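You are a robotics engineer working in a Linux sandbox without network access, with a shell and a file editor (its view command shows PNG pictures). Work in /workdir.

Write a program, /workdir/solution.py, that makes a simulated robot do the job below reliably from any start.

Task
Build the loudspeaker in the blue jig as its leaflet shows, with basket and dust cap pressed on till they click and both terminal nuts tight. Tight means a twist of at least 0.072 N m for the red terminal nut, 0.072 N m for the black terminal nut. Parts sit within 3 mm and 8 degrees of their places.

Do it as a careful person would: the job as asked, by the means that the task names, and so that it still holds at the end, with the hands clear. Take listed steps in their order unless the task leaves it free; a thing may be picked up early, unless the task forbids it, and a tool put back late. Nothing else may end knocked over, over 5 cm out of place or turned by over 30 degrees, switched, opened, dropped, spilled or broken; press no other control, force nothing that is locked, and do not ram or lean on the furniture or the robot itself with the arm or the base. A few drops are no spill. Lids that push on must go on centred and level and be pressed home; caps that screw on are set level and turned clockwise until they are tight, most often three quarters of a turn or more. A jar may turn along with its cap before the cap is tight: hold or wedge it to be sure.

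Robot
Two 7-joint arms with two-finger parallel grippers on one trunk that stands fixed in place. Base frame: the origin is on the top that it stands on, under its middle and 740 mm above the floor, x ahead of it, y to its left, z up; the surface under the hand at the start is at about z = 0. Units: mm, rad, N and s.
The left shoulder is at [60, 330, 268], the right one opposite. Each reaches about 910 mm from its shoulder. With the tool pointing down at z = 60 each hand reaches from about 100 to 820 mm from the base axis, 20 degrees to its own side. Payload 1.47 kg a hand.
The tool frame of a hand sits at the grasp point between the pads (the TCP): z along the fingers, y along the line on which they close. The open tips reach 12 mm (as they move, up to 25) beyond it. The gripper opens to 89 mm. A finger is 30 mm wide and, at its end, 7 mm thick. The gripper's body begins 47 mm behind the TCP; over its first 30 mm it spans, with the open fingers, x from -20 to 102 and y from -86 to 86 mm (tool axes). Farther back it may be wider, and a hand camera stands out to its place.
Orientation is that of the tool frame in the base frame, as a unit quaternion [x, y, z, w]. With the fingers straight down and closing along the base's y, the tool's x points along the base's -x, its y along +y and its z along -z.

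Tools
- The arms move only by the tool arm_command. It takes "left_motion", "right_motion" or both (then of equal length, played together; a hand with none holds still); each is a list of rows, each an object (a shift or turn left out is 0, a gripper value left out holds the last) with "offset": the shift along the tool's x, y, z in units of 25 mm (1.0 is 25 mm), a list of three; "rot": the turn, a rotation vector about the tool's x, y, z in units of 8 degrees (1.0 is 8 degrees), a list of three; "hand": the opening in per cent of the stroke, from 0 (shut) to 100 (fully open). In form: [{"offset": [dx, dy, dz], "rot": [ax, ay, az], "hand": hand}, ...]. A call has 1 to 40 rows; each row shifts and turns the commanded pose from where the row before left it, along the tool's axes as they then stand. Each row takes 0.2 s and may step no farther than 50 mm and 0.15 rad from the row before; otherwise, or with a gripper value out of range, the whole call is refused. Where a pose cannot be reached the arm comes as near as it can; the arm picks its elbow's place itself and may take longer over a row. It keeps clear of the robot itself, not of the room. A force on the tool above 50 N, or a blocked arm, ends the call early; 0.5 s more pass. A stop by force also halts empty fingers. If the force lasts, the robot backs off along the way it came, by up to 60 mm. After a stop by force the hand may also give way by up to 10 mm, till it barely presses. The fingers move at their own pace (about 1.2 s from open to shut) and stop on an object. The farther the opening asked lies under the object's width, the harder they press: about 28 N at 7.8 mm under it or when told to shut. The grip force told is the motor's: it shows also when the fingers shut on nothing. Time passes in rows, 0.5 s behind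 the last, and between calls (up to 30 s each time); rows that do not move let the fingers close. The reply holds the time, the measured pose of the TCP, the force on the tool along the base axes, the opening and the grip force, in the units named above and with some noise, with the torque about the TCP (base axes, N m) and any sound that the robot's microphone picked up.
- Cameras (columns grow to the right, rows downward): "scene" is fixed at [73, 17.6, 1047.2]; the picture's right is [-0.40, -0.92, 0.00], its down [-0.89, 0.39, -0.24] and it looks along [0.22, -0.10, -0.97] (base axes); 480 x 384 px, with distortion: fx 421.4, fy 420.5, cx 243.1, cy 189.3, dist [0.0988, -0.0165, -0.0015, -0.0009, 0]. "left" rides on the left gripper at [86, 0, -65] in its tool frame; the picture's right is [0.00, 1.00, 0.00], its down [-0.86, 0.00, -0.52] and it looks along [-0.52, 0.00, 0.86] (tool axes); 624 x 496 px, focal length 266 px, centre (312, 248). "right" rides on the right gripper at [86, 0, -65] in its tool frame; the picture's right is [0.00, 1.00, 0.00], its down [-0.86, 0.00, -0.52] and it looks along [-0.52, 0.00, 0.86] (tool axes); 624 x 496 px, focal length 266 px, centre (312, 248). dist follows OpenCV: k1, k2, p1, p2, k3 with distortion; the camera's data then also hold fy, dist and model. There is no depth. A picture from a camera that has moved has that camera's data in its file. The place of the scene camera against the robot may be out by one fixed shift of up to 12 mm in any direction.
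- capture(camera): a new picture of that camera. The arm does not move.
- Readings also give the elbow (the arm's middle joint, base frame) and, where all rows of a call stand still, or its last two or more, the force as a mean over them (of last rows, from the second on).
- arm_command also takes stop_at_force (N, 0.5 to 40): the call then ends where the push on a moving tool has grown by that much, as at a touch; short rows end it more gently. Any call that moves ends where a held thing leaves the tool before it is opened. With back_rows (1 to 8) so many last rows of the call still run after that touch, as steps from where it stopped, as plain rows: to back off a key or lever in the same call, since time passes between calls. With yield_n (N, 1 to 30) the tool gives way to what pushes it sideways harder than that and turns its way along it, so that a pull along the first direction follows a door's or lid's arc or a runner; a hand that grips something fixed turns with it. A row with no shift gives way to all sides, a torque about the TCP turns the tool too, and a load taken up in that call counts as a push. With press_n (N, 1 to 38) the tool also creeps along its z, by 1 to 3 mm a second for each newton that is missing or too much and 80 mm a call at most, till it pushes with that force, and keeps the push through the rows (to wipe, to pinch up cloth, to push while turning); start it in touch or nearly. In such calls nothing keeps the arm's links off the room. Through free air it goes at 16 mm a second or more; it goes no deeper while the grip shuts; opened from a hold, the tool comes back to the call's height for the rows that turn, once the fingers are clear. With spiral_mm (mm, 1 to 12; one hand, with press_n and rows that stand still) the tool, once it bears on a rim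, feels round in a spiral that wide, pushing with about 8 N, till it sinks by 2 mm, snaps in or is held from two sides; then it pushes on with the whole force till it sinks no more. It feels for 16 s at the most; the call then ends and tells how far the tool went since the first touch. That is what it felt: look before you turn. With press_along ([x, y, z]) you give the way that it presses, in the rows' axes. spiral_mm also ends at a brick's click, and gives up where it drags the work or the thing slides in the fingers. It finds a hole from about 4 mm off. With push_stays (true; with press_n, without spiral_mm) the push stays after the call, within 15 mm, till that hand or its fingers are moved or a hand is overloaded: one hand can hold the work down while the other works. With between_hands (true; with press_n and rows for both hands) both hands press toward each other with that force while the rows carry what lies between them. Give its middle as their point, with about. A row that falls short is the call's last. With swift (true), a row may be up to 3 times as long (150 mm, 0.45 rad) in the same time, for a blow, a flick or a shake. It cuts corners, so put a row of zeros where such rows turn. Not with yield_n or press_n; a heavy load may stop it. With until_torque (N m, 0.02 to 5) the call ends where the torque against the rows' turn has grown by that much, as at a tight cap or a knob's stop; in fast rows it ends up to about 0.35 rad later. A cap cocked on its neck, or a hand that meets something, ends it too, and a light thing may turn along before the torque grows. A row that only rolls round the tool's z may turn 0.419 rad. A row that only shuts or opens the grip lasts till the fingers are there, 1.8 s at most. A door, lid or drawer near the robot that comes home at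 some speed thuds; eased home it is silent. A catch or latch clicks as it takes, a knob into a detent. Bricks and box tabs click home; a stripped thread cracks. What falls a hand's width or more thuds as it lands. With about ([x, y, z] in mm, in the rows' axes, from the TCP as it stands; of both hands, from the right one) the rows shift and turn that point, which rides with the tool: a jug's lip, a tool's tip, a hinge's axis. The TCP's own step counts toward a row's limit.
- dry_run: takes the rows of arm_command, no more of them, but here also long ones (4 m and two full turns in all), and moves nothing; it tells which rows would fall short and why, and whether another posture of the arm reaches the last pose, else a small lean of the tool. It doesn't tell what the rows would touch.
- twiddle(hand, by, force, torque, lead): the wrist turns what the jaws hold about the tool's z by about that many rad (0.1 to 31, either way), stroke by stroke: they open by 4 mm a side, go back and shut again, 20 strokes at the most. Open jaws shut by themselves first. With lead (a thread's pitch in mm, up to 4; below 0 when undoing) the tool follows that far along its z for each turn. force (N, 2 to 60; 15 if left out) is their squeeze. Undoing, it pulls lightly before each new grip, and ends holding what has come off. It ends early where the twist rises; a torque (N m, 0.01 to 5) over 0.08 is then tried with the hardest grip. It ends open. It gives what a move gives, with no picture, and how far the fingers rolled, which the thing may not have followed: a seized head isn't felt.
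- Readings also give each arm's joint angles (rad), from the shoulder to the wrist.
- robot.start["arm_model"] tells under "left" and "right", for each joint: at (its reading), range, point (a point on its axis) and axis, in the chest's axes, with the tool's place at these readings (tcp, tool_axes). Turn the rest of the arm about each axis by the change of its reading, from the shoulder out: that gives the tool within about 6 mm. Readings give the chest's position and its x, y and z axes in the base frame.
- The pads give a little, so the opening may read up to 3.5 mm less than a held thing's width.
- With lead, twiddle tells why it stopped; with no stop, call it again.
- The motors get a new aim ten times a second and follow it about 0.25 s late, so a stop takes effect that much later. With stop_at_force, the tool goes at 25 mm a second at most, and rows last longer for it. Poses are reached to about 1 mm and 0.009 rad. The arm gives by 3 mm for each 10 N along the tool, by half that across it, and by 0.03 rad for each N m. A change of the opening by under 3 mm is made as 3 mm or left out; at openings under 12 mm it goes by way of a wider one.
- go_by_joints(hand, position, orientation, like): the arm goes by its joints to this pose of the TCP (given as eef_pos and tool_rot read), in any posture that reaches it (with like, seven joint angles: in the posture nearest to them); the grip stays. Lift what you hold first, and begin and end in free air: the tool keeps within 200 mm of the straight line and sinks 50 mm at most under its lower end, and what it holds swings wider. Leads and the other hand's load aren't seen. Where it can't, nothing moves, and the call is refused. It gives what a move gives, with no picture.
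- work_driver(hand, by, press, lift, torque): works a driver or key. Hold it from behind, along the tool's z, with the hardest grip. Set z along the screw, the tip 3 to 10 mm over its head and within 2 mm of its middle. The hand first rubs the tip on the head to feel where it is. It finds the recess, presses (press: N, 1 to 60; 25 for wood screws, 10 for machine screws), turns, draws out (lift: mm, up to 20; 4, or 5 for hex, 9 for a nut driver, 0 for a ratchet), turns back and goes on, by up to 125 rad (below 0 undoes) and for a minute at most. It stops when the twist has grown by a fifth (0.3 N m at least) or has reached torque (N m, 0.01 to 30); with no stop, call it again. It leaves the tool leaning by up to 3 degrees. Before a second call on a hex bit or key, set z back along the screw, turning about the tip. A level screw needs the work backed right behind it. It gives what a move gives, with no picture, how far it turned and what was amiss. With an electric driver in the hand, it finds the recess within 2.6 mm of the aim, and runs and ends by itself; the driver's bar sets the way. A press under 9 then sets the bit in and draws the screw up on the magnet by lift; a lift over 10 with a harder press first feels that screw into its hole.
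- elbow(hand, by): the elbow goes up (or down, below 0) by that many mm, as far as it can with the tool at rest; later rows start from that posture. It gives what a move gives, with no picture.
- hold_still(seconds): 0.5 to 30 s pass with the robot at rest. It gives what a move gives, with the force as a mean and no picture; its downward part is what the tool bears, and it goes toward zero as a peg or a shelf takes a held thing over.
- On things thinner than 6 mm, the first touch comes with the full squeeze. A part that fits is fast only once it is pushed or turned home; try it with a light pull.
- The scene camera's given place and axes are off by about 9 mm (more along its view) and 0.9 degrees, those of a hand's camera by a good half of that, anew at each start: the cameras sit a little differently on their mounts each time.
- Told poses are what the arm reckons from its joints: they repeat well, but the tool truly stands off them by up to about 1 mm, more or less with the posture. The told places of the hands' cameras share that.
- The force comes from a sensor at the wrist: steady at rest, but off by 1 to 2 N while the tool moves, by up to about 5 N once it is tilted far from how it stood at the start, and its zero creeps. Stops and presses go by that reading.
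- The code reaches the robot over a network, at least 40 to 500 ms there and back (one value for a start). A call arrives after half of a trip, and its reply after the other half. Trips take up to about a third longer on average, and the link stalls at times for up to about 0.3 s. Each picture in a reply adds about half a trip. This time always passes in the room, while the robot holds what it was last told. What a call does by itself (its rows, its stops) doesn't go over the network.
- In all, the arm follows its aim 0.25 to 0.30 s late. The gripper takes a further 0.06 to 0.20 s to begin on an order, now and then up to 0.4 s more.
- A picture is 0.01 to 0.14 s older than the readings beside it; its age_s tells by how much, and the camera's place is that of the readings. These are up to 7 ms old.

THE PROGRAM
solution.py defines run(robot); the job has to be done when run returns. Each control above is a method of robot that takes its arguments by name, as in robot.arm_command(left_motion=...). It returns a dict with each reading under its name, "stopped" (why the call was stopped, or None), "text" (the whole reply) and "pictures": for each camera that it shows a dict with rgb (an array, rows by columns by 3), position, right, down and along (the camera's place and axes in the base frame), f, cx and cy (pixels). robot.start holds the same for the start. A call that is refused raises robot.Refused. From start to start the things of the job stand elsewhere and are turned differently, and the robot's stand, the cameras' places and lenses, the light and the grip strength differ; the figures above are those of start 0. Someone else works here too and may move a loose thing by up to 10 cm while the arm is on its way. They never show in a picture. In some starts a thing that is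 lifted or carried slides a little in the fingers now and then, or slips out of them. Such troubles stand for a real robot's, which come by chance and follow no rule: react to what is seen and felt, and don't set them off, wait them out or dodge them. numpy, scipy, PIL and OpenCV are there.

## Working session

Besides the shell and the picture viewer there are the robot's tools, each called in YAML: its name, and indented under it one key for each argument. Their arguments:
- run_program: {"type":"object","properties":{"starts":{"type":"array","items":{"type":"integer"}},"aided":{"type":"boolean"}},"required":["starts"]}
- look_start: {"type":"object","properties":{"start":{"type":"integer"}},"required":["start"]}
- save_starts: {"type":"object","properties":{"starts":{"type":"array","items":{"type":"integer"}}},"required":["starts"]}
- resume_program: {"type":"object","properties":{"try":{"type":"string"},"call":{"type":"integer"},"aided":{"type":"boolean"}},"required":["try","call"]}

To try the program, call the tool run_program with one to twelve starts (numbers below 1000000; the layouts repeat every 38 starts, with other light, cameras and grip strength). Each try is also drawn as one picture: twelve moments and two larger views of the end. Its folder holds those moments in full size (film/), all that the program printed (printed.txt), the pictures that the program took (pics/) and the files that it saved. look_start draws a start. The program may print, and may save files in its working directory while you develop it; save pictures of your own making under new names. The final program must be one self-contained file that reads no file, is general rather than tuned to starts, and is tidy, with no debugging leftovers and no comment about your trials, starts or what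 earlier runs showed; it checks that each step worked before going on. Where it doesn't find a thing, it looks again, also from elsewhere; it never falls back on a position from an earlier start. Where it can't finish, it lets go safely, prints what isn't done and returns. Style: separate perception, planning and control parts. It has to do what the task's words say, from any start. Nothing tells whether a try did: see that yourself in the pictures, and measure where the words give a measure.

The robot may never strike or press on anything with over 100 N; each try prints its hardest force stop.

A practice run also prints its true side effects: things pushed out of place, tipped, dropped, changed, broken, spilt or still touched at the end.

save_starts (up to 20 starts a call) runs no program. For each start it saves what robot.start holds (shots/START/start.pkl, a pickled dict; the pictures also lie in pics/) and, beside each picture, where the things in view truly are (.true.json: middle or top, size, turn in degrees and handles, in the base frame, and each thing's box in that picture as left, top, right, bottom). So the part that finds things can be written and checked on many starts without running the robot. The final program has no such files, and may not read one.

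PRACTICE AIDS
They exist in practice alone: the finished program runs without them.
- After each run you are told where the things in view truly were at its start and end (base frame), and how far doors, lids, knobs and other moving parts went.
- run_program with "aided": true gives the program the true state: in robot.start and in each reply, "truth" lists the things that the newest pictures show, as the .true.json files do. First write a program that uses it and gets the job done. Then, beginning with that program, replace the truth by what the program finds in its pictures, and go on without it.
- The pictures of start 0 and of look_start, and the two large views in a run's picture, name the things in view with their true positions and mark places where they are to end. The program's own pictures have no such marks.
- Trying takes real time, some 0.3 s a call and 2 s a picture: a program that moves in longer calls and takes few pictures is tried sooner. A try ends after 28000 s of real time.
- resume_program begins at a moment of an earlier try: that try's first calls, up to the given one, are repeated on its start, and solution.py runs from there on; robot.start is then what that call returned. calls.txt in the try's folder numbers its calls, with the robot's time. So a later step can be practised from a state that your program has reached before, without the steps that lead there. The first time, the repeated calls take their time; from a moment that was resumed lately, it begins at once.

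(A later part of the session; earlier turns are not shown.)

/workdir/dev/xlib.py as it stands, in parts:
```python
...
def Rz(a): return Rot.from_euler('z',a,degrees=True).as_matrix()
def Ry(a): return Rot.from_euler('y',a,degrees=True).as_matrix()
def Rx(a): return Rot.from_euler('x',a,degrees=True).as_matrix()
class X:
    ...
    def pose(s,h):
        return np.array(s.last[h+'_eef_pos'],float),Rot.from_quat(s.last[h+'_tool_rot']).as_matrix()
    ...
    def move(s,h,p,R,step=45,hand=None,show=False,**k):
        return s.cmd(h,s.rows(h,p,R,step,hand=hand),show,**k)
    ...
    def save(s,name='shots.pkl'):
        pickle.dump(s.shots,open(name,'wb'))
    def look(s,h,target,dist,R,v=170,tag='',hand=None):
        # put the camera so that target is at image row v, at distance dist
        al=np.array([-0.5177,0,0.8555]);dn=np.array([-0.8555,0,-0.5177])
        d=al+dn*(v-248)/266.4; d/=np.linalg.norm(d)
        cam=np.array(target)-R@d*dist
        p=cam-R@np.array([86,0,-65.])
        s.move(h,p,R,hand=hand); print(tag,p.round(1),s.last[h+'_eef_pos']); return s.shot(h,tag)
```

```bash
cd /workdir/runs/004_start0; ls . pics film; cut -c1-900 printed.txt | head -80; head -20 calls.txt | cut -c1-300
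```

```text
.:
calls.txt
film
film.png
pics
printed.txt
shots.pkl
solution.py

film:
00_0s.png
01_6s.png
02_6s.png
03_11s.png
04_11s.png
05_18s.png
06_18s.png
07_23s.png
08_23s.png
09_26s.png
10_26s.png
11_26s.png

pics:
000_left.json
000_left.png
000_right.json
000_right.png
000_scene.json
000_scene.png
002_left.json
002_left.png
008_right.json
008_right.png
010_right.json
010_right.png
012_right.json
012_right.png
014_right.json
014_right.png
017_right.json
017_right.png
019_right.json
019_right.png
021_right.json
021_right.png
023_right.json
023_right.png
025_right.json
025_right.png
028_right.json
028_right.png
030_right.json
030_right.png
032_right.json
032_right.png
034_right.json
034_right.png
037_right.json
037_right.png
039_right.json
039_right.png
041_scene.json
041_scene.png
['Refused', 'start']
[{'name': 'pole plate', 'centre': [240.0, 29.0, 11.0], 'size': [56.0, 56.0, 22.0], 'yaw': 51.0, 'tilt': 0, 'foot_top_z': [0.0, 22.0]}, {'name': 'copper ring', 'centre': [498.0, -86.0, 3.0], 'size': [26.0, 26.0, 6.0], 'yaw': 72.0, 'tilt': 0, 'foot_top_z': [0.0, 6.0]}, {'name': 'ring magnet', 'centre': [448.0, 63.0, 6.0], 'size': [58.0, 58.0, 12.0], 'yaw': -177.0, 'tilt': 0, 'foot_top_z': [0.0, 12.0]}, {'name': 'top plate', 'centre': [176.0, -175.0, 6.0], 'size': [54.0, 54.0, 11.0], 'yaw': 107.0, 'tilt': 0, 'foot_top_z': [0.0, 11.0]}, {'name': 'black terminal collar', 'centre': [285.0, -262.0, 4.0], 'size': [15.0, 15.0, 8.0], 'yaw': 87.0, 'tilt': 0, 'foot_top_z': [0.0, 8.0]}, {'name': 'yellow spider', 'centre': [190.0, -253.0, 4.0], 'size': [58.0, 58.0, 8.0], 'yaw': 1.0, 'tilt': 0, 'foot_top_z': [0.0, 8.0]}, {'name': 'speaker cone', 'centre': [349.0, -366.0, 24.0], 'size': [112.0, 112.0, 4
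t: 2.6
left_eef_pos: [400.9, 249.5, 300.7]
left_tool_rot: [0.0, 1.0, 0.0, 0.0]
left_contact_force: [0.1, 0.1, 0.0]
left_torque: [-0.03, 0.0, -0.01]
left_width: 88.9
left_finger_force: 0.0
left_joint angles: [0.232, -0.438, 0.0, 2.255, 0.0, 1.325, -2.909]
left_elbow: [-15.0, 348.2, 556.1]
right_eef_pos: [397.8, -405.2, 284.6]
right_tool_rot: [0.0, 1.0, 0.0, 0.0]
right_contact_force: [0.0, 0.0, 0.0]
right_torque: [0.0, 0.01, 0.0]
right_width: 88.9
right_finger_force: 0.0
right_joint angles: [-1.007, -0.581, 0.627, 2.297, 0.335, 1.346, 2.601]
right_elbow: [19.0, -207.9, 536.1]
left joints allow a turn about the tool's z of: [0.175, -6.283]
chest position: [0.0, 0.1, 268.1]
chest axes: [[1.0, 0.0, 0.0], [0.0, 1.0, 0.0], [0.0, 0.0, 1.0]]
dict_keys(['stopped', 'text', 't', 'left_eef_pos', 'left_tool_rot', 'left_contact_force', 'left_torque', 'left_width', 'left_finger_force', 'left_joint angles', 'left_elbow', 'right_eef_pos', 'right_tool_rot', 'right_contact_force', 'right_torque', 'right_width', 'right_finger_force', 'right_joint angles', 'right_elbow', "left joints allow a turn about the tool's z of", 'chest position', 'chest axes', 'truth', 'pictures']) dict_keys([]) 1.1762816905975342
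taken dict_keys(['stopped', 'text', 'taken', 'truth', 'pictures']) 0.4382762908935547
[{'name': 'pole plate', 'centre': [240.0, 29.0, 11.0], 'size': [56.0, 56.0, 22.0], 'yaw': 51.0, 'tilt': 0, 'foot_top_z': [0.0, 22.0]}, {'name': 'copper ring', 'centre': [498.0, -86.0, 3.0], 'size': [26.0, 26.0, 6.0], 'yaw': 72.0, 'tilt': 0, 'foot_top_z': [0.0, 6.0]}, {'name': 'ring magnet', 'centre': [448.0, 63.0, 6.0], 'size': [58.0, 58.0, 12.0], 'yaw': -177.0, 'tilt': 0, 'foot_top_z': [0.0, 12.0]}, {'name': 'top plate', 'centre': [176.0, -175.0, 6.0], 'size': [54.0, 54.0, 11.0], 'yaw': 107.0, 'tilt': 0, 'foot_top_z': [0.0, 11.0]}, {'name': 'black terminal collar', 'centre': [285.0, -262.0, 4.0], 'size': [15.0, 15.0, 8.0], 'yaw': 87.0, 'tilt': 0, 'foot_top_z': [0.0, 8.0]}, {'name': 'yellow spider', 'centre': [190.0, -253.0, 4.0], 'size': [58.0, 58.0, 8.0], 'yaw': 1.0, 'tilt': 0, 'foot_top_z': [0.0, 8.0]}, {'name': 'speaker cone', 'centre': [349.0, -366.0, 24.0], 'size': [112.0, 112.0, 4
{'stopped': None, 'text': 'right hand would fall short: row 1 (row 1: joint 7 at its end (1 is at the shoulder); short by 423.0 mm and 0.0 rad; no clear posture reaches the last pose from here)', 'right hand would fall short': 'row 1 (row 1: joint 7 at its end (1 is at the shoulder); short by 423.0 mm and 0.0 rad; no clear posture reaches the last pose from here)', 'truth': [{'name': 'pole plate', 'centre': [240.0, 29.0, 11.0], 'size': [56.0, 56.0, 22.0], 'yaw': 51.0, 'tilt': 0, 'foot_top_z': [0.0, 22.0]}, {'name': 'copper ring', 'centre': [498.0, -86.0, 3.0], 'size': [26.0, 26.0, 6.0], 'yaw': 72.0, 'tilt': 0, 'foot_top_z': [0.0, 6.0]}, {'name': 'ring magnet', 'centre': [448.0, 63.0, 6.0], 'size': [58.0, 58.0, 12.0], 'yaw': -177.0, 'tilt': 0, 'foot_top_z': [0.0, 12.0]}, {'name': 'top plate', 'centre': [176.0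, -175.0, 6.0], 'size': [54.0, 54.0, 11.0], 'yaw': 107.0, 'tilt': 0, 'foot_top_z'
{'stopped': None, 'text': "right hand would fall short: row 1, 2 (row 1: the arm would meet the robot's body; short by 0.0 mm and 1.292 rad; another posture of the arm reaches the last pose)", 'right hand would fall short': "row 1, 2 (row 1: the arm would meet the robot's body; short by 0.0 mm and 1.292 rad; another posture of the arm reaches the last pose)", 'truth': [{'name': 'pole plate', 'centre': [240.0, 29.0, 11.0], 'size': [56.0, 56.0, 22.0], 'yaw': 51.0, 'tilt': 0, 'foot_top_z': [0.0, 22.0]}, {'name': 'copper ring', 'centre': [498.0, -86.0, 3.0], 'size': [26.0, 26.0, 6.0], 'yaw': 72.0, 'tilt': 0, 'foot_top_z': [0.0, 6.0]}, {'name': 'ring magnet', 'centre': [448.0, 63.0, 6.0], 'size': [58.0, 58.0, 12.0], 'yaw': -177.0, 'tilt': 0, 'foot_top_z': [0.0, 12.0]}, {'name': 'top plate', 'centre': [176.0, -175.0, 6.0], 'size': [54.0, 54.0, 11.0], 'yaw': 107.0, 'tilt': 0, 'foot_top_z': [0.0
leaf0.15_30 [561.7  30.  128.5] [529.1, -17.2, 164.9]
leaf0.15_-50 [561.7 -50.  128.5] [561.6, -50.8, 129.1]
leaf0.15_-130 [ 561.7 -130.   128.5] [561.3, -129.8, 127.8]
leaf0.15_-210 [ 561.7 -210.   128.5] [561.1, -209.2, 128.6]
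leaf0.15_-290 [ 561.7 -290.   128.5] [561.8, -290.5, 128.9]
leaf0.42_-290 [ 613.8 -290.   200. ] [613.7, -290.0, 200.3]
leaf0.42_-210 [ 613.8 -210.   200. ] [613.7, -209.6, 200.2]
leaf0.42_-130 [ 613.8 -130.   200. ] [613.2, -129.7, 200.4]
leaf0.42_-50 [613.8 -50.  200. ] [614.1, -50.8, 200.1]
leaf0.42_30 [613.8  30.  200. ] [614.5, 14.0, 201.0]
leaf0.7_30 [667.9  30.  274.2] [618.9, 16.2, 207.8]
leaf0.7_-50 [667.9 -50.  274.2] [668.2, -48.7, 274.3]
leaf0.7_-130 [ 667.9 -130.   274.2] [667.9, -131.6, 273.5]
leaf0.7_-210 [ 667.9 -210.   274.2] [666.5, -209.3, 274.4]
leaf0.7_-290 [ 667.9 -290.   274.2] [667.6, -289.7, 274.6]
1 2.6 s arm_command
2 2.6 s capture
3 2.7 s dry_run
4 2.8 s dry_run
5 4.4 s arm_command
6 6.4 s arm_command
7 6.4 s capture
8 7.5 s arm_command
9 7.5 s capture
10 9.0 s arm_command
11 9.0 s capture
12 10.1 s arm_command
13 10.1 s capture
14 11.4 s arm_command
15 11.4 s capture
16 12.6 s arm_command
17 12.7 s capture
18 13.7 s arm_command
19 13.8 s capture
20 14.8 s arm_command
```

View /workdir/runs/004_start0/film.png

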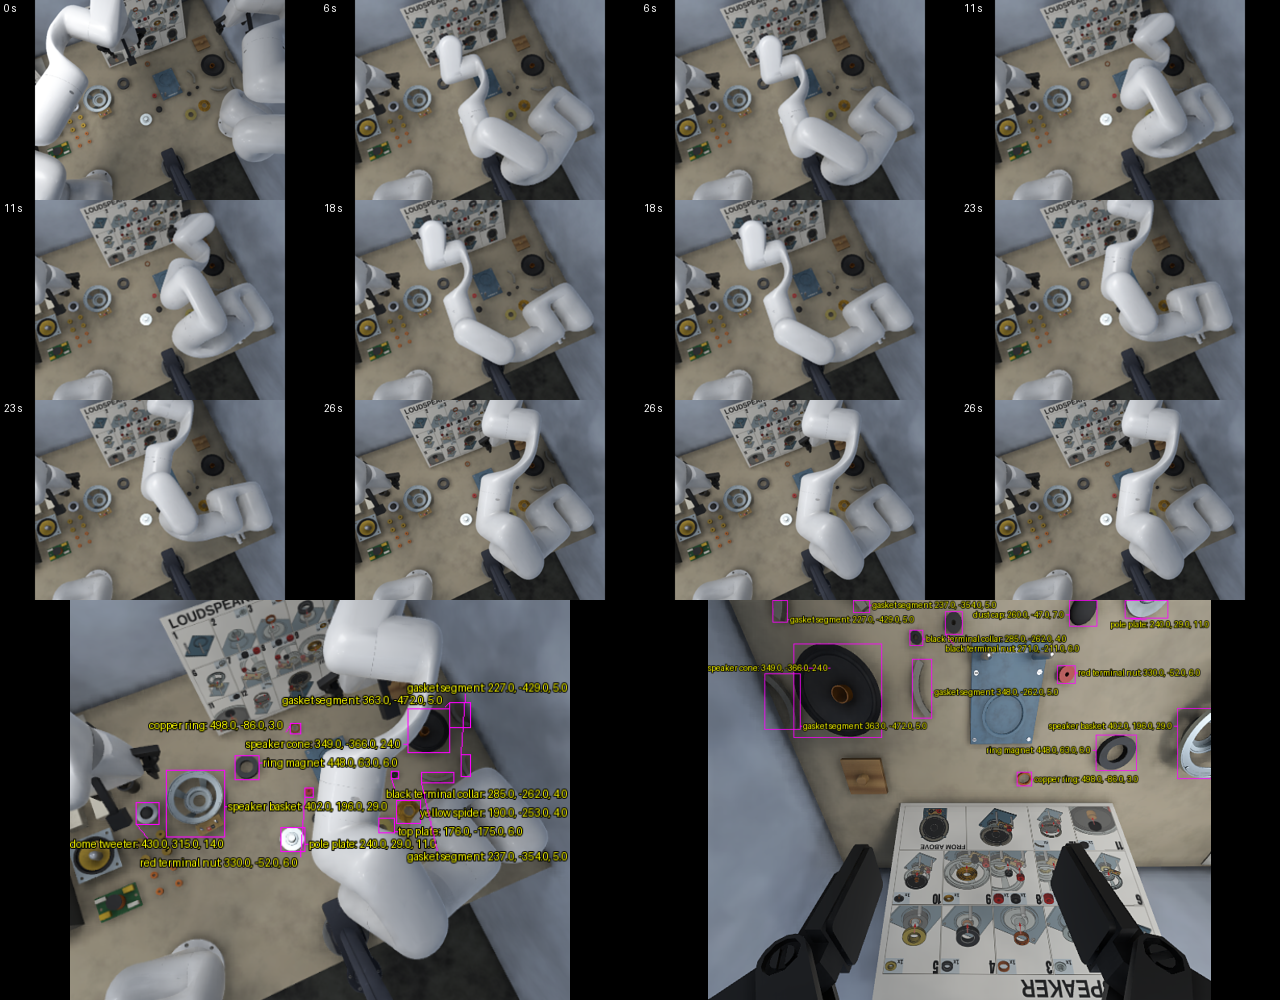

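```bash
cd /workdir; python3 - <<'E'
import pickle,numpy as np,cv2
S=[s for s in pickle.load(open('runs/004_start0/shots.pkl','rb')) if s['tag'].startswith('leaf')]
ims=[cv2.resize(s['rgb'][::-1,::-1,::-1][130:],None,fx=1.5,fy=1.5,interpolation=cv2.INTER_CUBIC) for s in S]
cv2.imwrite('v/a.jpg',np.vstack([np.hstack([ims[11],ims[13]]),np.hstack([ims[9],ims[7]]),np.hstack([ims[1],ims[3]])]),[1,92])
E
```

```text
(no output)
```

View /workdir/v/a.jpg

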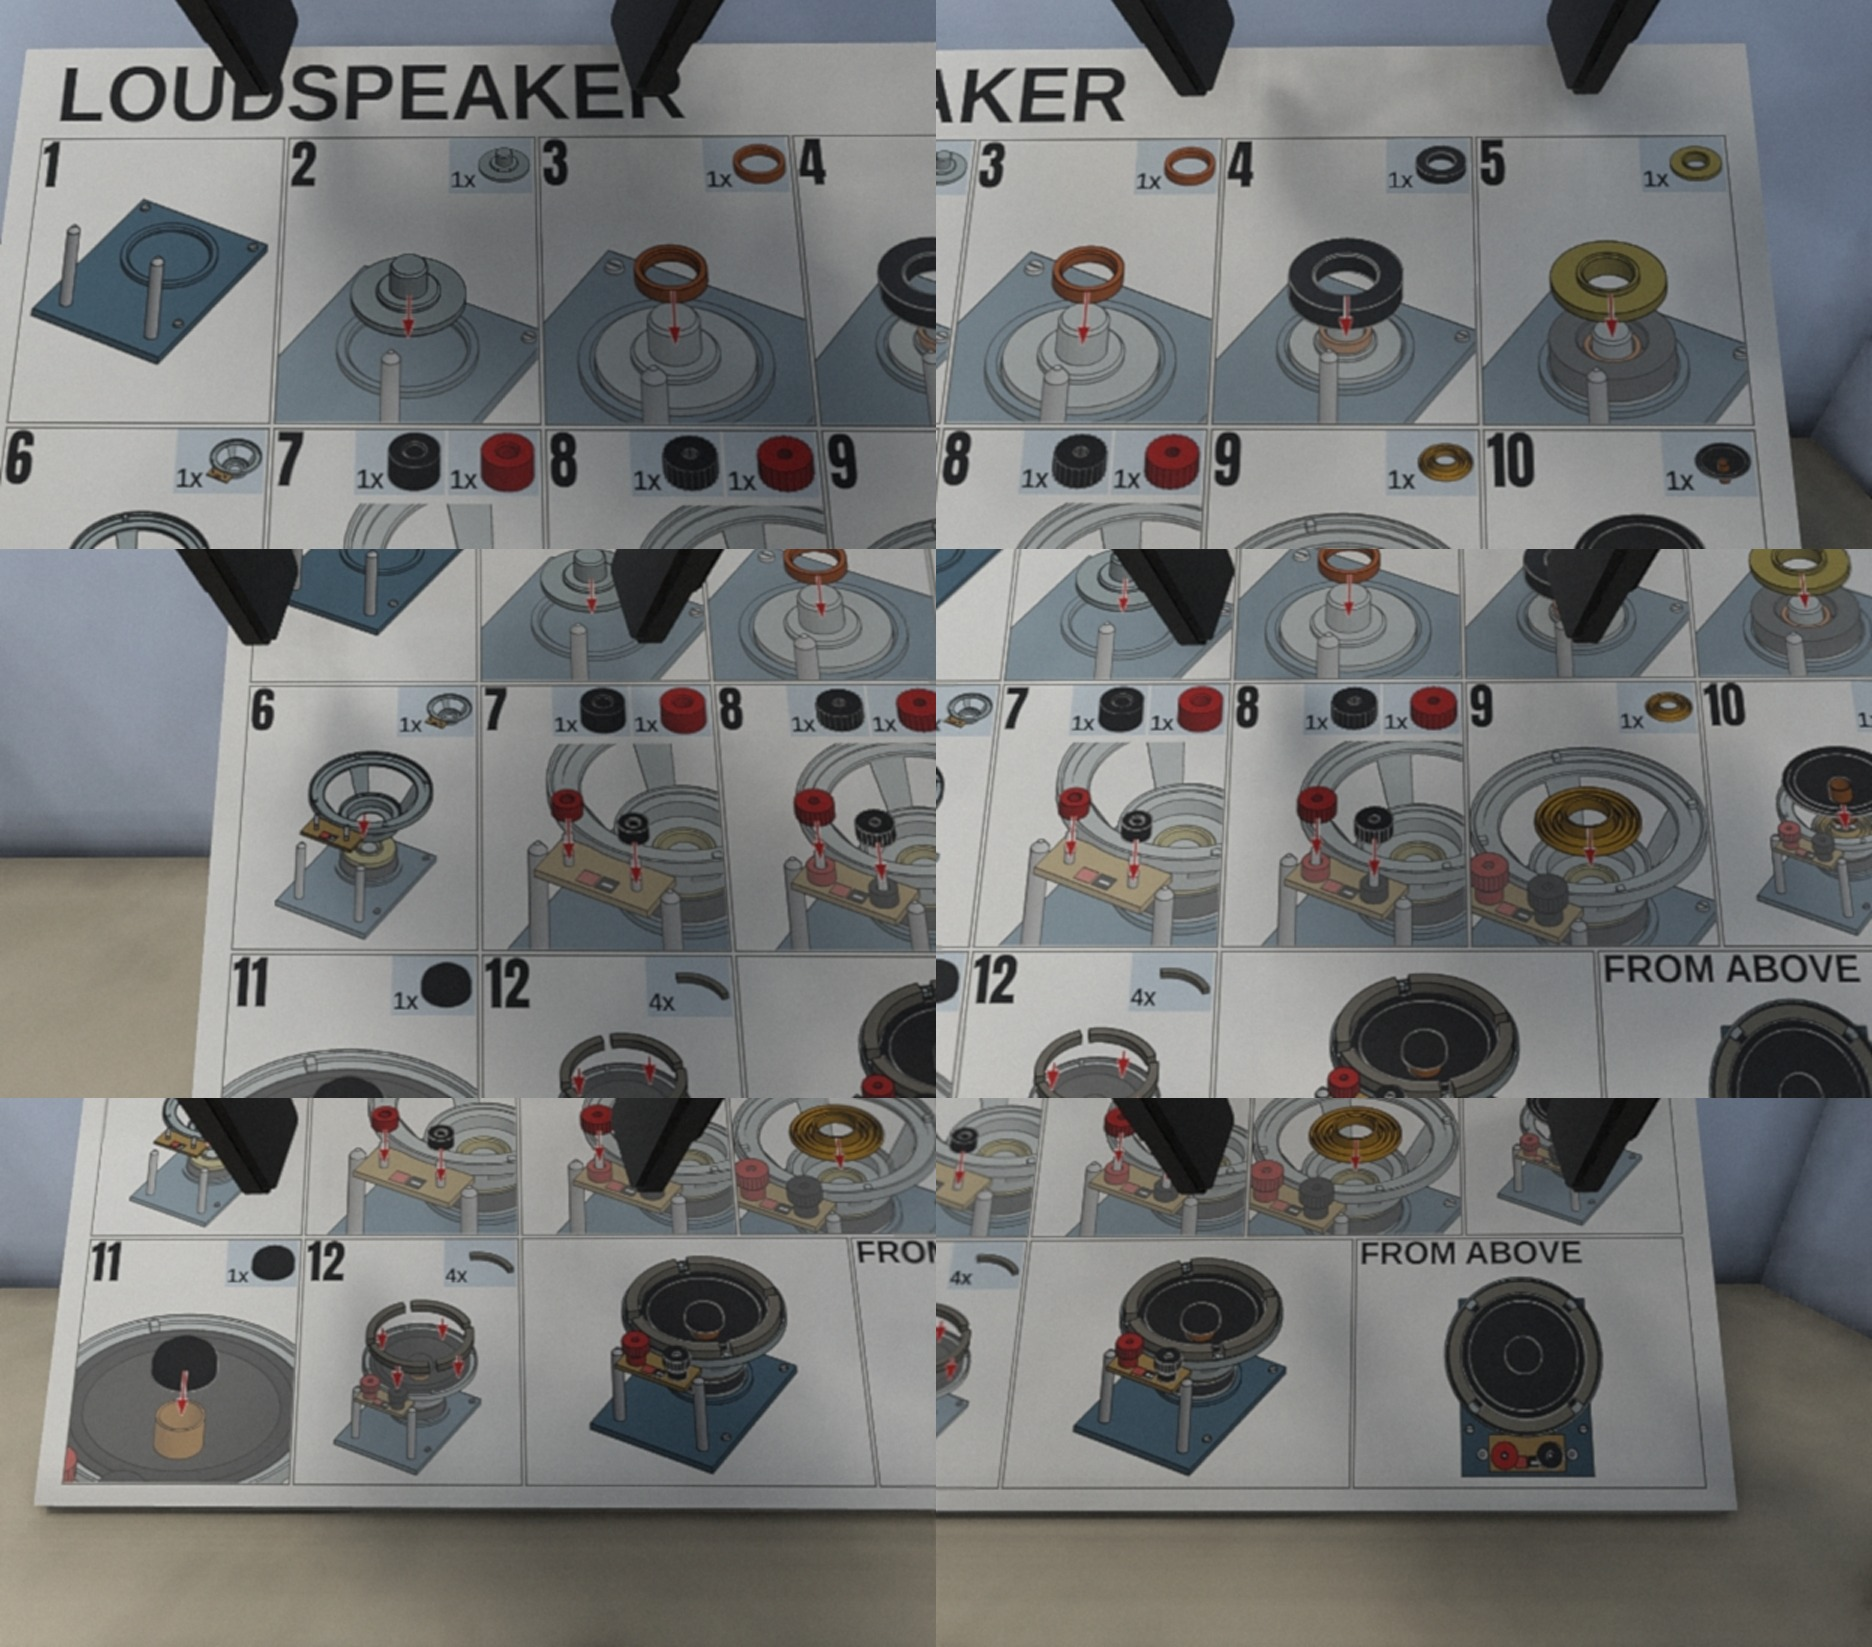

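```bash
cd /workdir; which gcc g++ cc clang; pip list 2>/dev/null | head -40; python3 --version; cat >> dev/xlib.py <<'E'
class Kin:
    def __init__(s,start,h):
        m=start['arm_model'][h]; s.at=np.array(m['at']); s.rng=np.array(m['range'])
        s.pt=np.array(m['point'])+[0,0,268.]; s.ax=np.array(m['axis']); s.ax/=np.linalg.norm(s.ax,axis=1)[:,None]
        s.tcp=np.array(m['tcp'])+[0,0,268.]; s.R=np.array(m['tool_axes']).T
    def fk(s,q):
        R=np.eye(3);t=np.zeros(3);P=[];A=[]
        for i in range(7):
            P.append(R@s.pt[i]+t);A.append(R@s.ax[i])
            Q=Rot.from_rotvec(s.ax[i]*(q[i]-s.at[i])).as_matrix()
            t=t+R@(s.pt[i]-Q@s.pt[i]);R=R@Q
        return R@s.tcp+t,R@s.R,np.array(P),np.array(A)
    def ik(s,p,R,q0=None):
        if q0 is None:
            q0=np.array([np.arctan2(p[1]-s.pt[0][1],p[0]-60)*s.ax[0][2],0,0,1.9,0,1.2,0])
            _,R0,_,A=s.fk(q0); q0[6]=Rot.from_matrix(R@R0.T).as_rotvec()@A[6]
        q=np.array(q0,float)
        for it in range(100):
            t,Rc,P,A=s.fk(q)
            e=np.r_[(p-t)/300,Rot.from_matrix(R@Rc.T).as_rotvec()]
            if np.abs(e).max()<1e-5: break
            J=np.vstack([np.cross(A,t-P).T/300,A.T]); J[:,2]=0
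            d=J.T@np.linalg.solve(J@J.T+1e-3*np.eye(6),e)
            q+=d*min(1,0.3/np.abs(d).max())
        q[6]=(q[6]+np.pi)%(2*np.pi)-np.pi
        return q,np.abs(e).max()
def tool(yaw,pitch=0,roll=0):
    # yaw: heading of the tool's x (camera side); pitch>0 lowers the camera side
    return Rz(yaw)@Ry(pitch)@Rx(roll)@np.diag([1.,-1,-1])
def goj(x,h,p,R,like=None):
    if like is None: like,e=Kin(x.r.start,h).ik(np.array(p,float),R)
    try:
        x.last=x.r.go_by_joints(hand=h,position=[float(v) for v in p],orientation=[float(v) for v in Rot.from_matrix(R).as_quat()],like=[float(v) for v in like])
        return True
    except x.r.Refused as e:
        print('refused',e); return False
E
python3 - <<'E'
exec(open('/workdir/dev/xlib.py').read())
np.set_printoptions(precision=3,suppress=True)
for i in (0,6,13):
  s=pickle.load(open(f'/workdir/shots/{i}/start.pkl','rb'))
  for h in ('left','right'):
    k=Kin(s,h); t,R,P,A=k.fk([0,0,0,0,0,0,0]); print(i,h,s[h+'_joint angles'],s[h+'_tool_rot'],t,R.ravel())
    if i==0: print(np.c_[P,A])
k=Kin(s,'right')
for r in (130,170,210,300,400,500,600,680,720): print(r,k.ik(np.array([60+r,-330,15.]),tool(0)))
for i in range(38):
  s=pickle.load(open(f'/workdir/shots/{i}/start.pkl','rb'));print(i,s['left_joint angles'],s['right_joint angles'])
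E
```

```text
Python 3.13.15
0 left [0.433, 0.159, 0.288, 1.642, -0.045, 1.346, -2.416] [0.0, 1.0, 0.0, 0.0] [ -41.01   330.089 1150.312] [-1. -0.  0.  0. -1. -0.  0. -0.  1.]
[[  60.     330.     268.       0.       0.      -1.   ]
 [  60.     330.     268.       0.       1.       0.   ]
 [  59.981  330.028  561.026    0.      -0.      -1.   ]
 [ 112.522  329.985  561.037    0.       1.      -0.   ]
 [  35.063  330.058  903.522   -0.      -0.      -1.   ]
 [  35.063  330.058  903.522    0.       1.      -0.   ]
 [ -40.953  330.077 1000.512   -0.       0.      -1.   ]]
0 right [-1.007, -0.581, 0.627, 2.297, 0.335, 1.346, 2.601] [0.0, 1.0, 0.0, 0.0] [ -40.956 -329.973 1150.388] [-1. -0.  0.  0. -1.  0.  0.  0.  1.]
[[  60.    -330.     268.       0.       0.       1.   ]
 [  60.    -330.     268.       0.       1.       0.   ]
 [  60.003 -329.96   560.994    0.      -0.       1.   ]
 [ 112.515 -329.982  561.059   -0.       1.      -0.   ]
 [  35.054 -330.034  903.555   -0.       0.       1.   ]
 [  35.054 -330.034  903.555   -0.       1.      -0.   ]
 [ -40.928 -329.999 1000.588    0.       0.       1.   ]]
6 left [0.546, 0.166, 0.162, 1.471, -0.026, 1.506, -2.433] [0.0, 1.0, 0.0, 0.0] [ -41.051  329.949 1150.337] [-1. -0. -0.  0. -1.  0. -0.  0.  1.]
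6 right [-1.426, -0.641, -0.091, 2.335, -0.054, 1.447, 1.653] [0.002, 1.0, 0.001, 0.0] [ -41.035 -329.971 1150.323] [-1. -0. -0.  0. -1.  0. -0.  0.  1.]
13 left [0.569, -0.161, 0.127, 2.018, 0.021, 1.283, -2.454] [0.0, 1.0, 0.0, 0.0] [ -40.815  330.083 1150.331] [-1.  0.  0. -0. -1.  0.  0.  0.  1.]
13 right [-1.03, -0.267, 0.757, 1.943, 0.187, 1.398, 2.82] [0.001, 1.0, 0.0, 0.0] [ -40.986 -330.025 1150.231] [-1.  0. -0. -0. -1.  0. -0.  0.  1.]
130 (array([ 0.   , -1.423,  0.   ,  3.509,  0.   ,  1.056,  0.   ]), np.float64(9.743320270369319e-06))
170 (array([ 0.   , -0.588,  0.   ,  3.301,  0.   ,  0.429,  0.   ]), np.float64(1.779088565664703e-06))
210 (array([ 0.   , -0.341,  0.   ,  3.158,  0.   ,  0.324,  0.   ]), np.float64(4.493450993929097e-07))
300 (array([ 0.   , -0.032,  0.   ,  2.855, -0.   ,  0.319,  0.   ]), np.float64(8.910483819590809e-07))
400 (array([-0.   ,  0.215,  0.   ,  2.507, -0.   ,  0.419,  0.   ]), np.float64(1.1306952347868196e-06))
500 (array([-0.   ,  0.45 ,  0.   ,  2.124, -0.   ,  0.567,  0.   ]), np.float64(1.3287793737560659e-07))
600 (array([-0.   ,  0.712,  0.   ,  1.666, -0.   ,  0.764,  0.   ]), np.float64(6.438133611898135e-07))
680 (array([-0.   ,  0.997,  0.   ,  1.149, -0.   ,  0.996,  0.   ]), np.float64(2.47349375020652e-06))
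720 (array([-0.   ,  1.272,  0.   ,  0.642, -0.   ,  1.228,  0.   ]), np.float64(4.645245790773818e-06))
0 [0.433, 0.159, 0.288, 1.642, -0.045, 1.346, -2.416] [-1.007, -0.581, 0.627, 2.297, 0.335, 1.346, 2.601]
1 [0.693, -0.225, -0.03, 1.864, -0.007, 1.501, -2.477] [0.333, -0.616, 0.075, 2.468, 0.045, 1.286, -2.759]
2 [0.552, 0.201, 0.18, 1.395, -0.035, 1.552, -2.412] [-1.038, -0.826, 0.469, 2.466, 0.34, 1.452, 2.391]
3 [0.845, -0.098, 0.099, 1.724, 0.009, 1.515, -2.197] [-1.197, -0.641, -0.042, 2.442, -0.026, 1.342, 1.916]
4 [0.71, -0.258, 0.129, 1.881, 0.033, 1.517, -2.307] [-0.82, -0.778, 0.572, 2.155, 0.393, 1.672, 2.796]
5 [0.695, -0.227, -0.026, 2.0, -0.005, 1.368, -2.47] [-0.915, -0.833, 0.641, 2.185, 0.461, 1.669, 2.74]
6 [0.546, 0.166, 0.162, 1.471, -0.026, 1.506, -2.433] [-1.426, -0.641, -0.091, 2.335, -0.054, 1.447, 1.653]
7 [0.845, 0.138, 0.054, 1.574, -0.007, 1.429, -2.241] [-0.925, -0.695, 0.401, 2.264, 0.253, 1.531, 2.522]
8 [0.548, 0.222, 0.216, 1.501, -0.047, 1.426, -2.375] [-1.094, -0.398, 0.527, 2.161, 0.201, 1.332, 2.492]
9 [0.74, 0.059, 0.11, 1.691, -0.005, 1.391, -2.29] [-0.958, -1.063, 0.431, 2.499, 0.374, 1.656, 2.436]
10 [0.782, -0.079, 0.173, 1.702, 0.014, 1.517, -2.189] [-1.435, -0.644, -0.084, 2.379, -0.051, 1.405, 1.648]
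11 [0.757, 0.047, 0.082, 1.82, -0.005, 1.272, -2.3] [-1.005, -0.637, 0.534, 2.126, 0.309, 1.583, 2.585]
12 [0.483, 0.178, 0.251, 1.566, -0.044, 1.405, -2.405] [-0.962, -0.565, 0.56, 2.299, 0.297, 1.347, 2.601]
13 [0.569, -0.161, 0.127, 2.018, 0.021, 1.283, -2.454] [-1.03, -0.267, 0.757, 1.943, 0.187, 1.398, 2.82]
14 [0.836, -0.119, 0.096, 1.747, 0.012, 1.513, -2.211] [-1.45, -0.644, -0.077, 2.443, -0.047, 1.34, 1.641]
15 [0.667, 0.07, 0.194, 1.756, -0.014, 1.316, -2.278] [-1.484, -0.639, -0.049, 2.356, -0.028, 1.424, 1.623]
16 [0.389, 0.215, 0.293, 1.578, -0.063, 1.36, -2.45] [-0.972, -0.651, 0.618, 2.309, 0.363, 1.401, 2.62]
17 [0.417, 0.099, 0.25, 1.6, -0.021, 1.443, -2.466] [-1.602, -1.166, 0.995, 2.204, 0.901, 1.74, 2.29]
18 [0.7, -0.194, -0.01, 2.007, -0.002, 1.328, -2.452] [-1.091, -0.204, 0.719, 2.016, 0.14, 1.279, 2.717]
19 [0.766, 0.07, 0.089, 1.724, -0.005, 1.347, -2.283] [-1.445, -0.623, -0.072, 2.232, -0.042, 1.531, 1.641]
20 [0.634, -0.197, 0.047, 1.977, 0.01, 1.36, -2.464] [-1.168, -1.084, 0.915, 2.321, 0.78, 1.646, 2.592]
21 [0.716, 0.157, 0.201, 1.436, -0.031, 1.552, -2.225] [-1.091, -0.531, 0.606, 2.178, 0.293, 1.415, 2.538]
22 [0.827, 0.138, 0.072, 1.529, -0.01, 1.473, -2.244] [-1.018, -0.611, 0.433, 2.36, 0.255, 1.358, 2.428]
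23 [0.822, 0.148, 0.075, 1.459, -0.01, 1.534, -2.244] [-1.234, -0.293, 0.705, 1.991, 0.192, 1.381, 2.553]
24 [0.475, 0.265, 0.239, 1.518, -0.063, 1.367, -2.423] [-1.066, -0.408, 0.564, 1.943, 0.215, 1.55, 2.595]
25 [0.785, 0.134, 0.113, 1.546, -0.016, 1.463, -2.241] [-1.44, -0.644, -0.086, 2.452, -0.052, 1.333, 1.646]
26 [0.55, 0.176, 0.162, 1.417, -0.028, 1.55, -2.431] [-0.997, -0.559, 0.351, 2.192, 0.183, 1.484, 2.428]
27 [0.885, -0.339, -0.234, 2.075, -0.079, 1.396, -2.464] [0.353, -0.396, -0.042, 2.189, -0.016, 1.349, -2.824]
28 [0.436, 0.19, 0.302, 1.682, -0.059, 1.279, -2.389] [-0.84, -0.703, 0.648, 2.232, 0.401, 1.51, 2.8]
29 [0.855, -0.065, 0.112, 1.709, 0.007, 1.499, -2.175] [-1.005, -0.728, 0.344, 2.407, 0.229, 1.438, 2.368]
30 [0.545, 0.14, 0.147, 1.541, -0.016, 1.464, -2.449] [-0.96, -0.565, 0.51, 2.053, 0.264, 1.593, 2.628]
31 [0.572, 0.183, 0.141, 1.407, -0.026, 1.555, -2.429] [-1.014, -0.592, 0.62, 2.281, 0.335, 1.372, 2.594]
32 [0.764, 0.059, 0.082, 1.77, -0.003, 1.311, -2.293] [-1.185, -0.641, -0.049, 2.367, -0.03, 1.414, 1.923]
33 [0.445, 0.192, 0.302, 1.564, -0.058, 1.395, -2.389] [-1.121, -0.41, 0.524, 2.14, 0.204, 1.365, 2.466]
34 [0.445, 0.169, 0.278, 1.459, -0.045, 1.518, -2.419] [-1.286, -0.642, 0.03, 2.456, 0.019, 1.328, 1.873]
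35 [0.873, -0.052, 0.101, 1.676, 0.005, 1.518, -2.168] [-0.983, -1.129, 0.44, 2.618, 0.394, 1.611, 2.374]
36 [0.546, 0.162, 0.159, 1.48, -0.024, 1.503, -2.435] [-1.176, -0.642, -0.058, 2.482, -0.037, 1.3, 1.929]
37 [0.836, -0.255, -0.168, 2.129, -0.044, 1.264, -2.454] [0.346, -0.433, -0.058, 2.231, -0.024, 1.342, -2.843]which: no gcc in (/usr/local/sbin:/usr/local/bin:/usr/sbin:/usr/bin:/sbin:/bin)
which: no g++ in (/usr/local/sbin:/usr/local/bin:/usr/sbin:/usr/bin:/sbin:/bin)
which: no cc in (/usr/local/sbin:/usr/local/bin:/usr/sbin:/usr/bin:/sbin:/bin)
which: no clang in (/usr/local/sbin:/usr/local/bin:/usr/sbin:/usr/bin:/sbin:/bin)
```

```bash
cd /workdir; cat > dev/e2.py <<'E'
def run(robot):
    x=X(robot)
    goj(x,'left',[350,400,300],tool(20))
    goj(x,'right',[350,-250,280],tool(0)); print(x.last['text'][-600:])
    for yaw,pitch,d in [(0,0,300),(90,0,300),(150,-20,300),(150,10,250),(-90,0,300),(-130,20,250),(0,35,250),(45,35,160),(45,0,200)]:
        x.look('right',[400,-130,0],d,tool(yaw,pitch),v=200,tag='cal')
    P={'jig':(385,-146,5,120),'posts':(305,-146,30,120),'rnut':(330,-52,6,100),'cap':(260,-47,7,90),'pole':(240,29,11,80),'magnet':(448,63,6,80),'copper':(498,-86,3,90),'bnut':(271,-211,6,100),'gasket':(348,-262,5,100),'cone':(349,-366,30,120),'stand':(490,-380,12,110)}
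    for n,(a,b,c,d) in P.items():
        y0=np.degrees(np.arctan2(b+330,a-60))
        x.look('right',[a,b,c],d+60,tool(y0+30,35),v=230,tag=n)
        x.look('right',[a,b,c],d,tool(y0+30,35),v=230,tag=n)
        p,R=x.pose('right'); x.move('right',p+[0,0,80],R)
    goj(x,'right',[330,-330,250],tool(0))
    goj(x,'left',[400,200,250],tool(0))
    for yaw,pitch,d in [(0,0,300),(90,0,300),(-150,-20,300),(-90,0,300),(0,35,250)]:
        x.look('left',[430,100,0],d,tool(yaw,pitch),v=200,tag='cal')
    for yaw in (-160,-110,-20,70):
        x.look('left',[402,196,30],140,tool(yaw,35),v=230,tag='basket')
        x.look('left',[402,196,30],170,tool(yaw,0),v=260,tag='basket')
    p,R=x.pose('left'); x.move('left',p+[0,0,80],R)
    for n,(a,b,c,d) in {'top':(176,-175,6,80),'spider':(190,-253,4,80)}.items():
        x.look('left',[a,b,c],d+60,tool(-40,35),v=230,tag=n)
        x.look('left',[a,b,c],d,tool(-40,35),v=230,tag=n)
        p,R=x.pose('left'); x.move('left',p+[0,0,80],R)
    x.save()
E
cat dev/xlib.py dev/e2.py > solution.py
```

```text
(no output)
```

run_program:
  starts: [0]
  aided: true

```text
start 0: the program ran to its end; ended at 113 s after 114 calls; force stops 1, the hardest at 71 N; side effects: none; picture: runs/005_start0/film.png
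truly, at the start (base frame, mm): pole plate middle [240.0, 29.0, 11.0], turned 51.0 degrees; copper ring middle [498.0, -86.0, 3.0], turned 72.0 degrees; ring magnet middle [448.0, 63.0, 6.0], turned -177.0 degrees; top plate middle [176.0, -175.0, 6.0], turned 107.0 degrees; black terminal collar middle [285.0, -262.0, 4.0], turned 87.0 degrees; yellow spider middle [190.0, -253.0, 4.0], turned 1.0 degrees; speaker cone middle [349.0, -366.0, 24.0], turned 25.0 degrees; gasket segment middle [363.0, -472.0, 5.0], turned 7.0 degrees; gasket segment middle [237.0, -354.0, 5.0], turned 70.0 degrees; gasket segment middle [227.0, -429.0, 5.0], turned -1.0 degrees; gasket segment middle [348.0, -262.0, 5.0], turned -176.0 degrees; speaker basket middle [402.0, 196.0, 29.0], turned -84.0 degrees; red terminal nut middle [330.0, -52.0, 6.0], turned 47.0 degrees; black terminal nut middle [271.0, -211.0, 6.0], turned -49.0 degrees; dust cap middle [260.0, -47.0, 7.0], turned -137.0 degrees; cone stand middle [490.0, -380.0, 12.0], turned -90.0 degrees
truly, at the end (base frame, mm): pole plate middle [240.0, 29.0, 11.0], turned 51.0 degrees; copper ring middle [498.0, -86.0, 3.0], turned 72.0 degrees; top plate middle [176.0, -175.0, 6.0], turned 107.0 degrees; black terminal collar middle [285.0, -262.0, 4.0], turned 87.0 degrees; yellow spider middle [190.0, -253.0, 4.0], turned 1.0 degrees; speaker cone middle [344.0, -378.0, 24.0], turned 25.0 degrees; gasket segment middle [363.0, -472.0, 5.0], turned 7.0 degrees; gasket segment middle [237.0, -354.0, 5.0], turned 70.0 degrees; gasket segment middle [227.0, -429.0, 5.0], turned -1.0 degrees; gasket segment middle [348.0, -262.0, 5.0], turned -176.0 degrees; speaker basket middle [405.0, 201.0, 29.0], turned -98.0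 degrees; red terminal nut middle [330.0, -52.0, 6.0], turned 47.0 degrees; black terminal nut middle [271.0, -211.0, 6.0], turned -49.0 degrees; dust cap middle [260.0, -47.0, 7.0], turned -137.0 degrees; cone stand middle [490.0, -380.0, 12.0], turned -90.0 degrees; loudspeaker leaflet middle [640.0, -119.0, 133.0], turned -86.0 degrees
right hand): the arm was blocked (forearm on something outside); the commanded pose is now the measured one
cal [ 360.9 -176.6  157.1] [389.9, -135.6, 192.7]
STOP stopped in row 2 (right hand): the arm was blocked (forearm on something outside); the commanded pose is now the measured one
cal [ 499.4 -130.   136. ] [390.2, -135.6, 192.2]
cal [ 417.6 -112.4   85.6] [417.9, -111.7, 85.8]
cal [ 389.8 -140.2  121.8] [390.5, -140.5, 121.7]
jig [ 411.2 -101.5   84.7] [410.7, -102.5, 84.6]
jig [ 384.3 -147.3   56.8] [384.8, -146.7, 57.6]
posts [325.3 -98.5 109.7] [325.0, -98.8, 108.3]
posts [ 304.4 -147.4   81.8] [304.0, -146.8, 81.8]
rnut [338.3 -19.1  76.4] [338.9, -20.0, 76.1]
rnut [325.3 -70.6  48.5] [325.2, -70.0, 47.4]
cap [262.3 -22.   72.8] [262.7, -22.7, 71.6]
cap [257.4 -74.9  44.9] [257.7, -72.3, 46.0]
pole [239.   45.2  72.1] [239.5, 45.6, 72.1]
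pole [242.2  -7.8  44.3] [242.8, -8.0, 45.1]
magnet [452.1  78.7  67.1] [452.5, 78.8, 67.6]
magnet [438.7  27.3  39.3] [438.6, 26.4, 38.7]
copper [510.9 -64.5  68.8] [510.4, -63.6, 69.7]
copper [ 483.6 -110.1   40.9] [484.4, -111.3, 40.3]
bnut [ 288.3 -181.8   76.4] [287.8, -181.8, 76.0]
bnut [ 261.2 -227.5   48.5] [261.9, -226.9, 49.3]
gasket [ 372.7 -238.7   75.4] [371.9, -238.1, 76.4]
gasket [ 334.  -275.1   47.5] [335.2, -275.6, 47.1]
cone [ 396.6 -345.9  109.7] [397.2, -345.6, 109.8]
cone [ 347.6 -366.6   81.8] [347.2, -366.3, 81.9]
STOP stopped in row 5 (right hand): the force on the tool passed its limit at 71 N (the readings are from after the stop); the commanded pose is now the measured one
stand [ 529.3 -363.    87.1] [512.0, -364.4, 108.5]
stand [ 480.5 -384.1   59.2] [477.9, -385.0, 65.2]
cal [451.3 100.  215.1] [451.6, 99.6, 214.6]
cal [430.  121.3 215.1] [429.2, 121.3, 214.8]
cal [476.4 126.8 209.5] [474.1, 127.0, 208.6]
cal [430.   78.7 215.1] [473.8, 126.8, 208.8]
cal [529.4 100.  136. ] [473.8, 126.8, 208.8]
basket [386.7 190.4  91.1] [433.2, 155.6, 155.9]
basket [394.  193.1 106.3] [427.2, 161.7, 147.5]
basket [396.4 180.7  91.1] [427.3, 161.6, 147.5]
basket [399.1 188.  106.3] [424.2, 166.3, 144.6]
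basket [417.3 190.4  91.1] [423.7, 167.4, 144.2]
basket [410.  193.1 106.3] [424.2, 168.4, 144.4]
basket [407.6 211.3  91.1] [423.3, 169.9, 142.7]
basket [404.9 204.  106.3] [404.8, 203.5, 106.2]
top [ 188.4 -185.4   67.1] [215.2, -133.1, 82.7]
top [ 147.7 -151.3   39.3] [149.3, -151.8, 39.3]
spider [ 202.4 -263.4   65.1] [159.1, -174.1, 108.8]
spider [ 161.7 -229.3   37.3] [159.4, -174.3, 108.8]
```

```bash
cd /workdir; head -30 runs/005_start0/printed.txt | cut -c1-220; python3 - <<'E'
import pickle,numpy as np,cv2
S=pickle.load(open('runs/005_start0/shots.pkl','rb'))
D={}
for s in S: D[s['tag']]=s
ims=[]
for n in ['jig','posts','rnut','cap','pole','magnet','copper','gasket','cone','stand','basket','top']:
    im=D[n]['rgb'][:,:,::-1]; im=(255*(im/255.)**0.7).astype(np.uint8); ims.append(im[20:440])
cv2.imwrite('v/a.jpg',np.vstack([np.hstack(ims[i*3:i*3+3]) for i in range(4)]),[1,92])
E
```

```text
ntact_force: [0.2, -0.2, -0.1]
left_torque: [0.04, 0.03, 0.0]
left_width: 88.9
left_finger_force: 0.0
left_joint angles: [-0.244, -0.625, 0.005, 2.389, 0.003, 1.377, 0.106]
left_elbow: [-65.1, 299.0, 536.0]
right_eef_pos: [349.9, -249.8, 280.4]
right_tool_rot: [1.0, 0.0, 0.0, 0.001]
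right_contact_force: [0.1, 0.1, 0.0]
right_torque: [-0.01, 0.01, 0.0]
right_width: 88.9
right_finger_force: 0.0
right_joint angles: [0.253, -0.616, 0.014, 2.438, 0.007, 1.318, 0.264]
right_elbow: [-63.0, -361.0, 537.8]
chest position: [0.0, 0.1, 268.1]
chest axes: [[1.0, 0.0, 0.0], [0.0, 1.0, 0.0], [0.0, 0.0, 1.0]]
cal [ 421.3 -130.   215.1] [421.6, -129.0, 214.2]
cal [ 400.  -108.7  215.1] [400.3, -109.6, 216.0]
cal [ 446.4 -156.8  209.5] [446.9, -157.2, 209.9]
cal [ 371.7 -113.7  165.3] [370.6, -113.4, 164.7]
STOP stopped in row 10 (right hand): the arm was blocked; the commanded pose is now the measured one
cal [ 400.  -151.3  215.1] [389.2, -134.9, 193.1]
STOP stopped in row 2 (right hand): the arm was blocked (forearm on something outside); the commanded pose is now the measured one
cal [ 360.9 -176.6  157.1] [389.9, -135.6, 192.7]
STOP stopped in row 2 (right hand): the arm was blocked (forearm on something outside); the commanded pose is now the measured one
cal [ 499.4 -130.   136. ] [390.2, -135.6, 192.2]
cal [ 417.6 -112.4   85.6] [417.9, -111.7, 85.8]
cal [ 389.8 -140.2  121.8] [390.5, -140.5, 121.7]
jig [ 411.2 -101.5   84.7] [410.7, -102.5, 84.6]
jig [ 384.3 -147.3   56.8] [384.8, -146.7, 57.6]
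```

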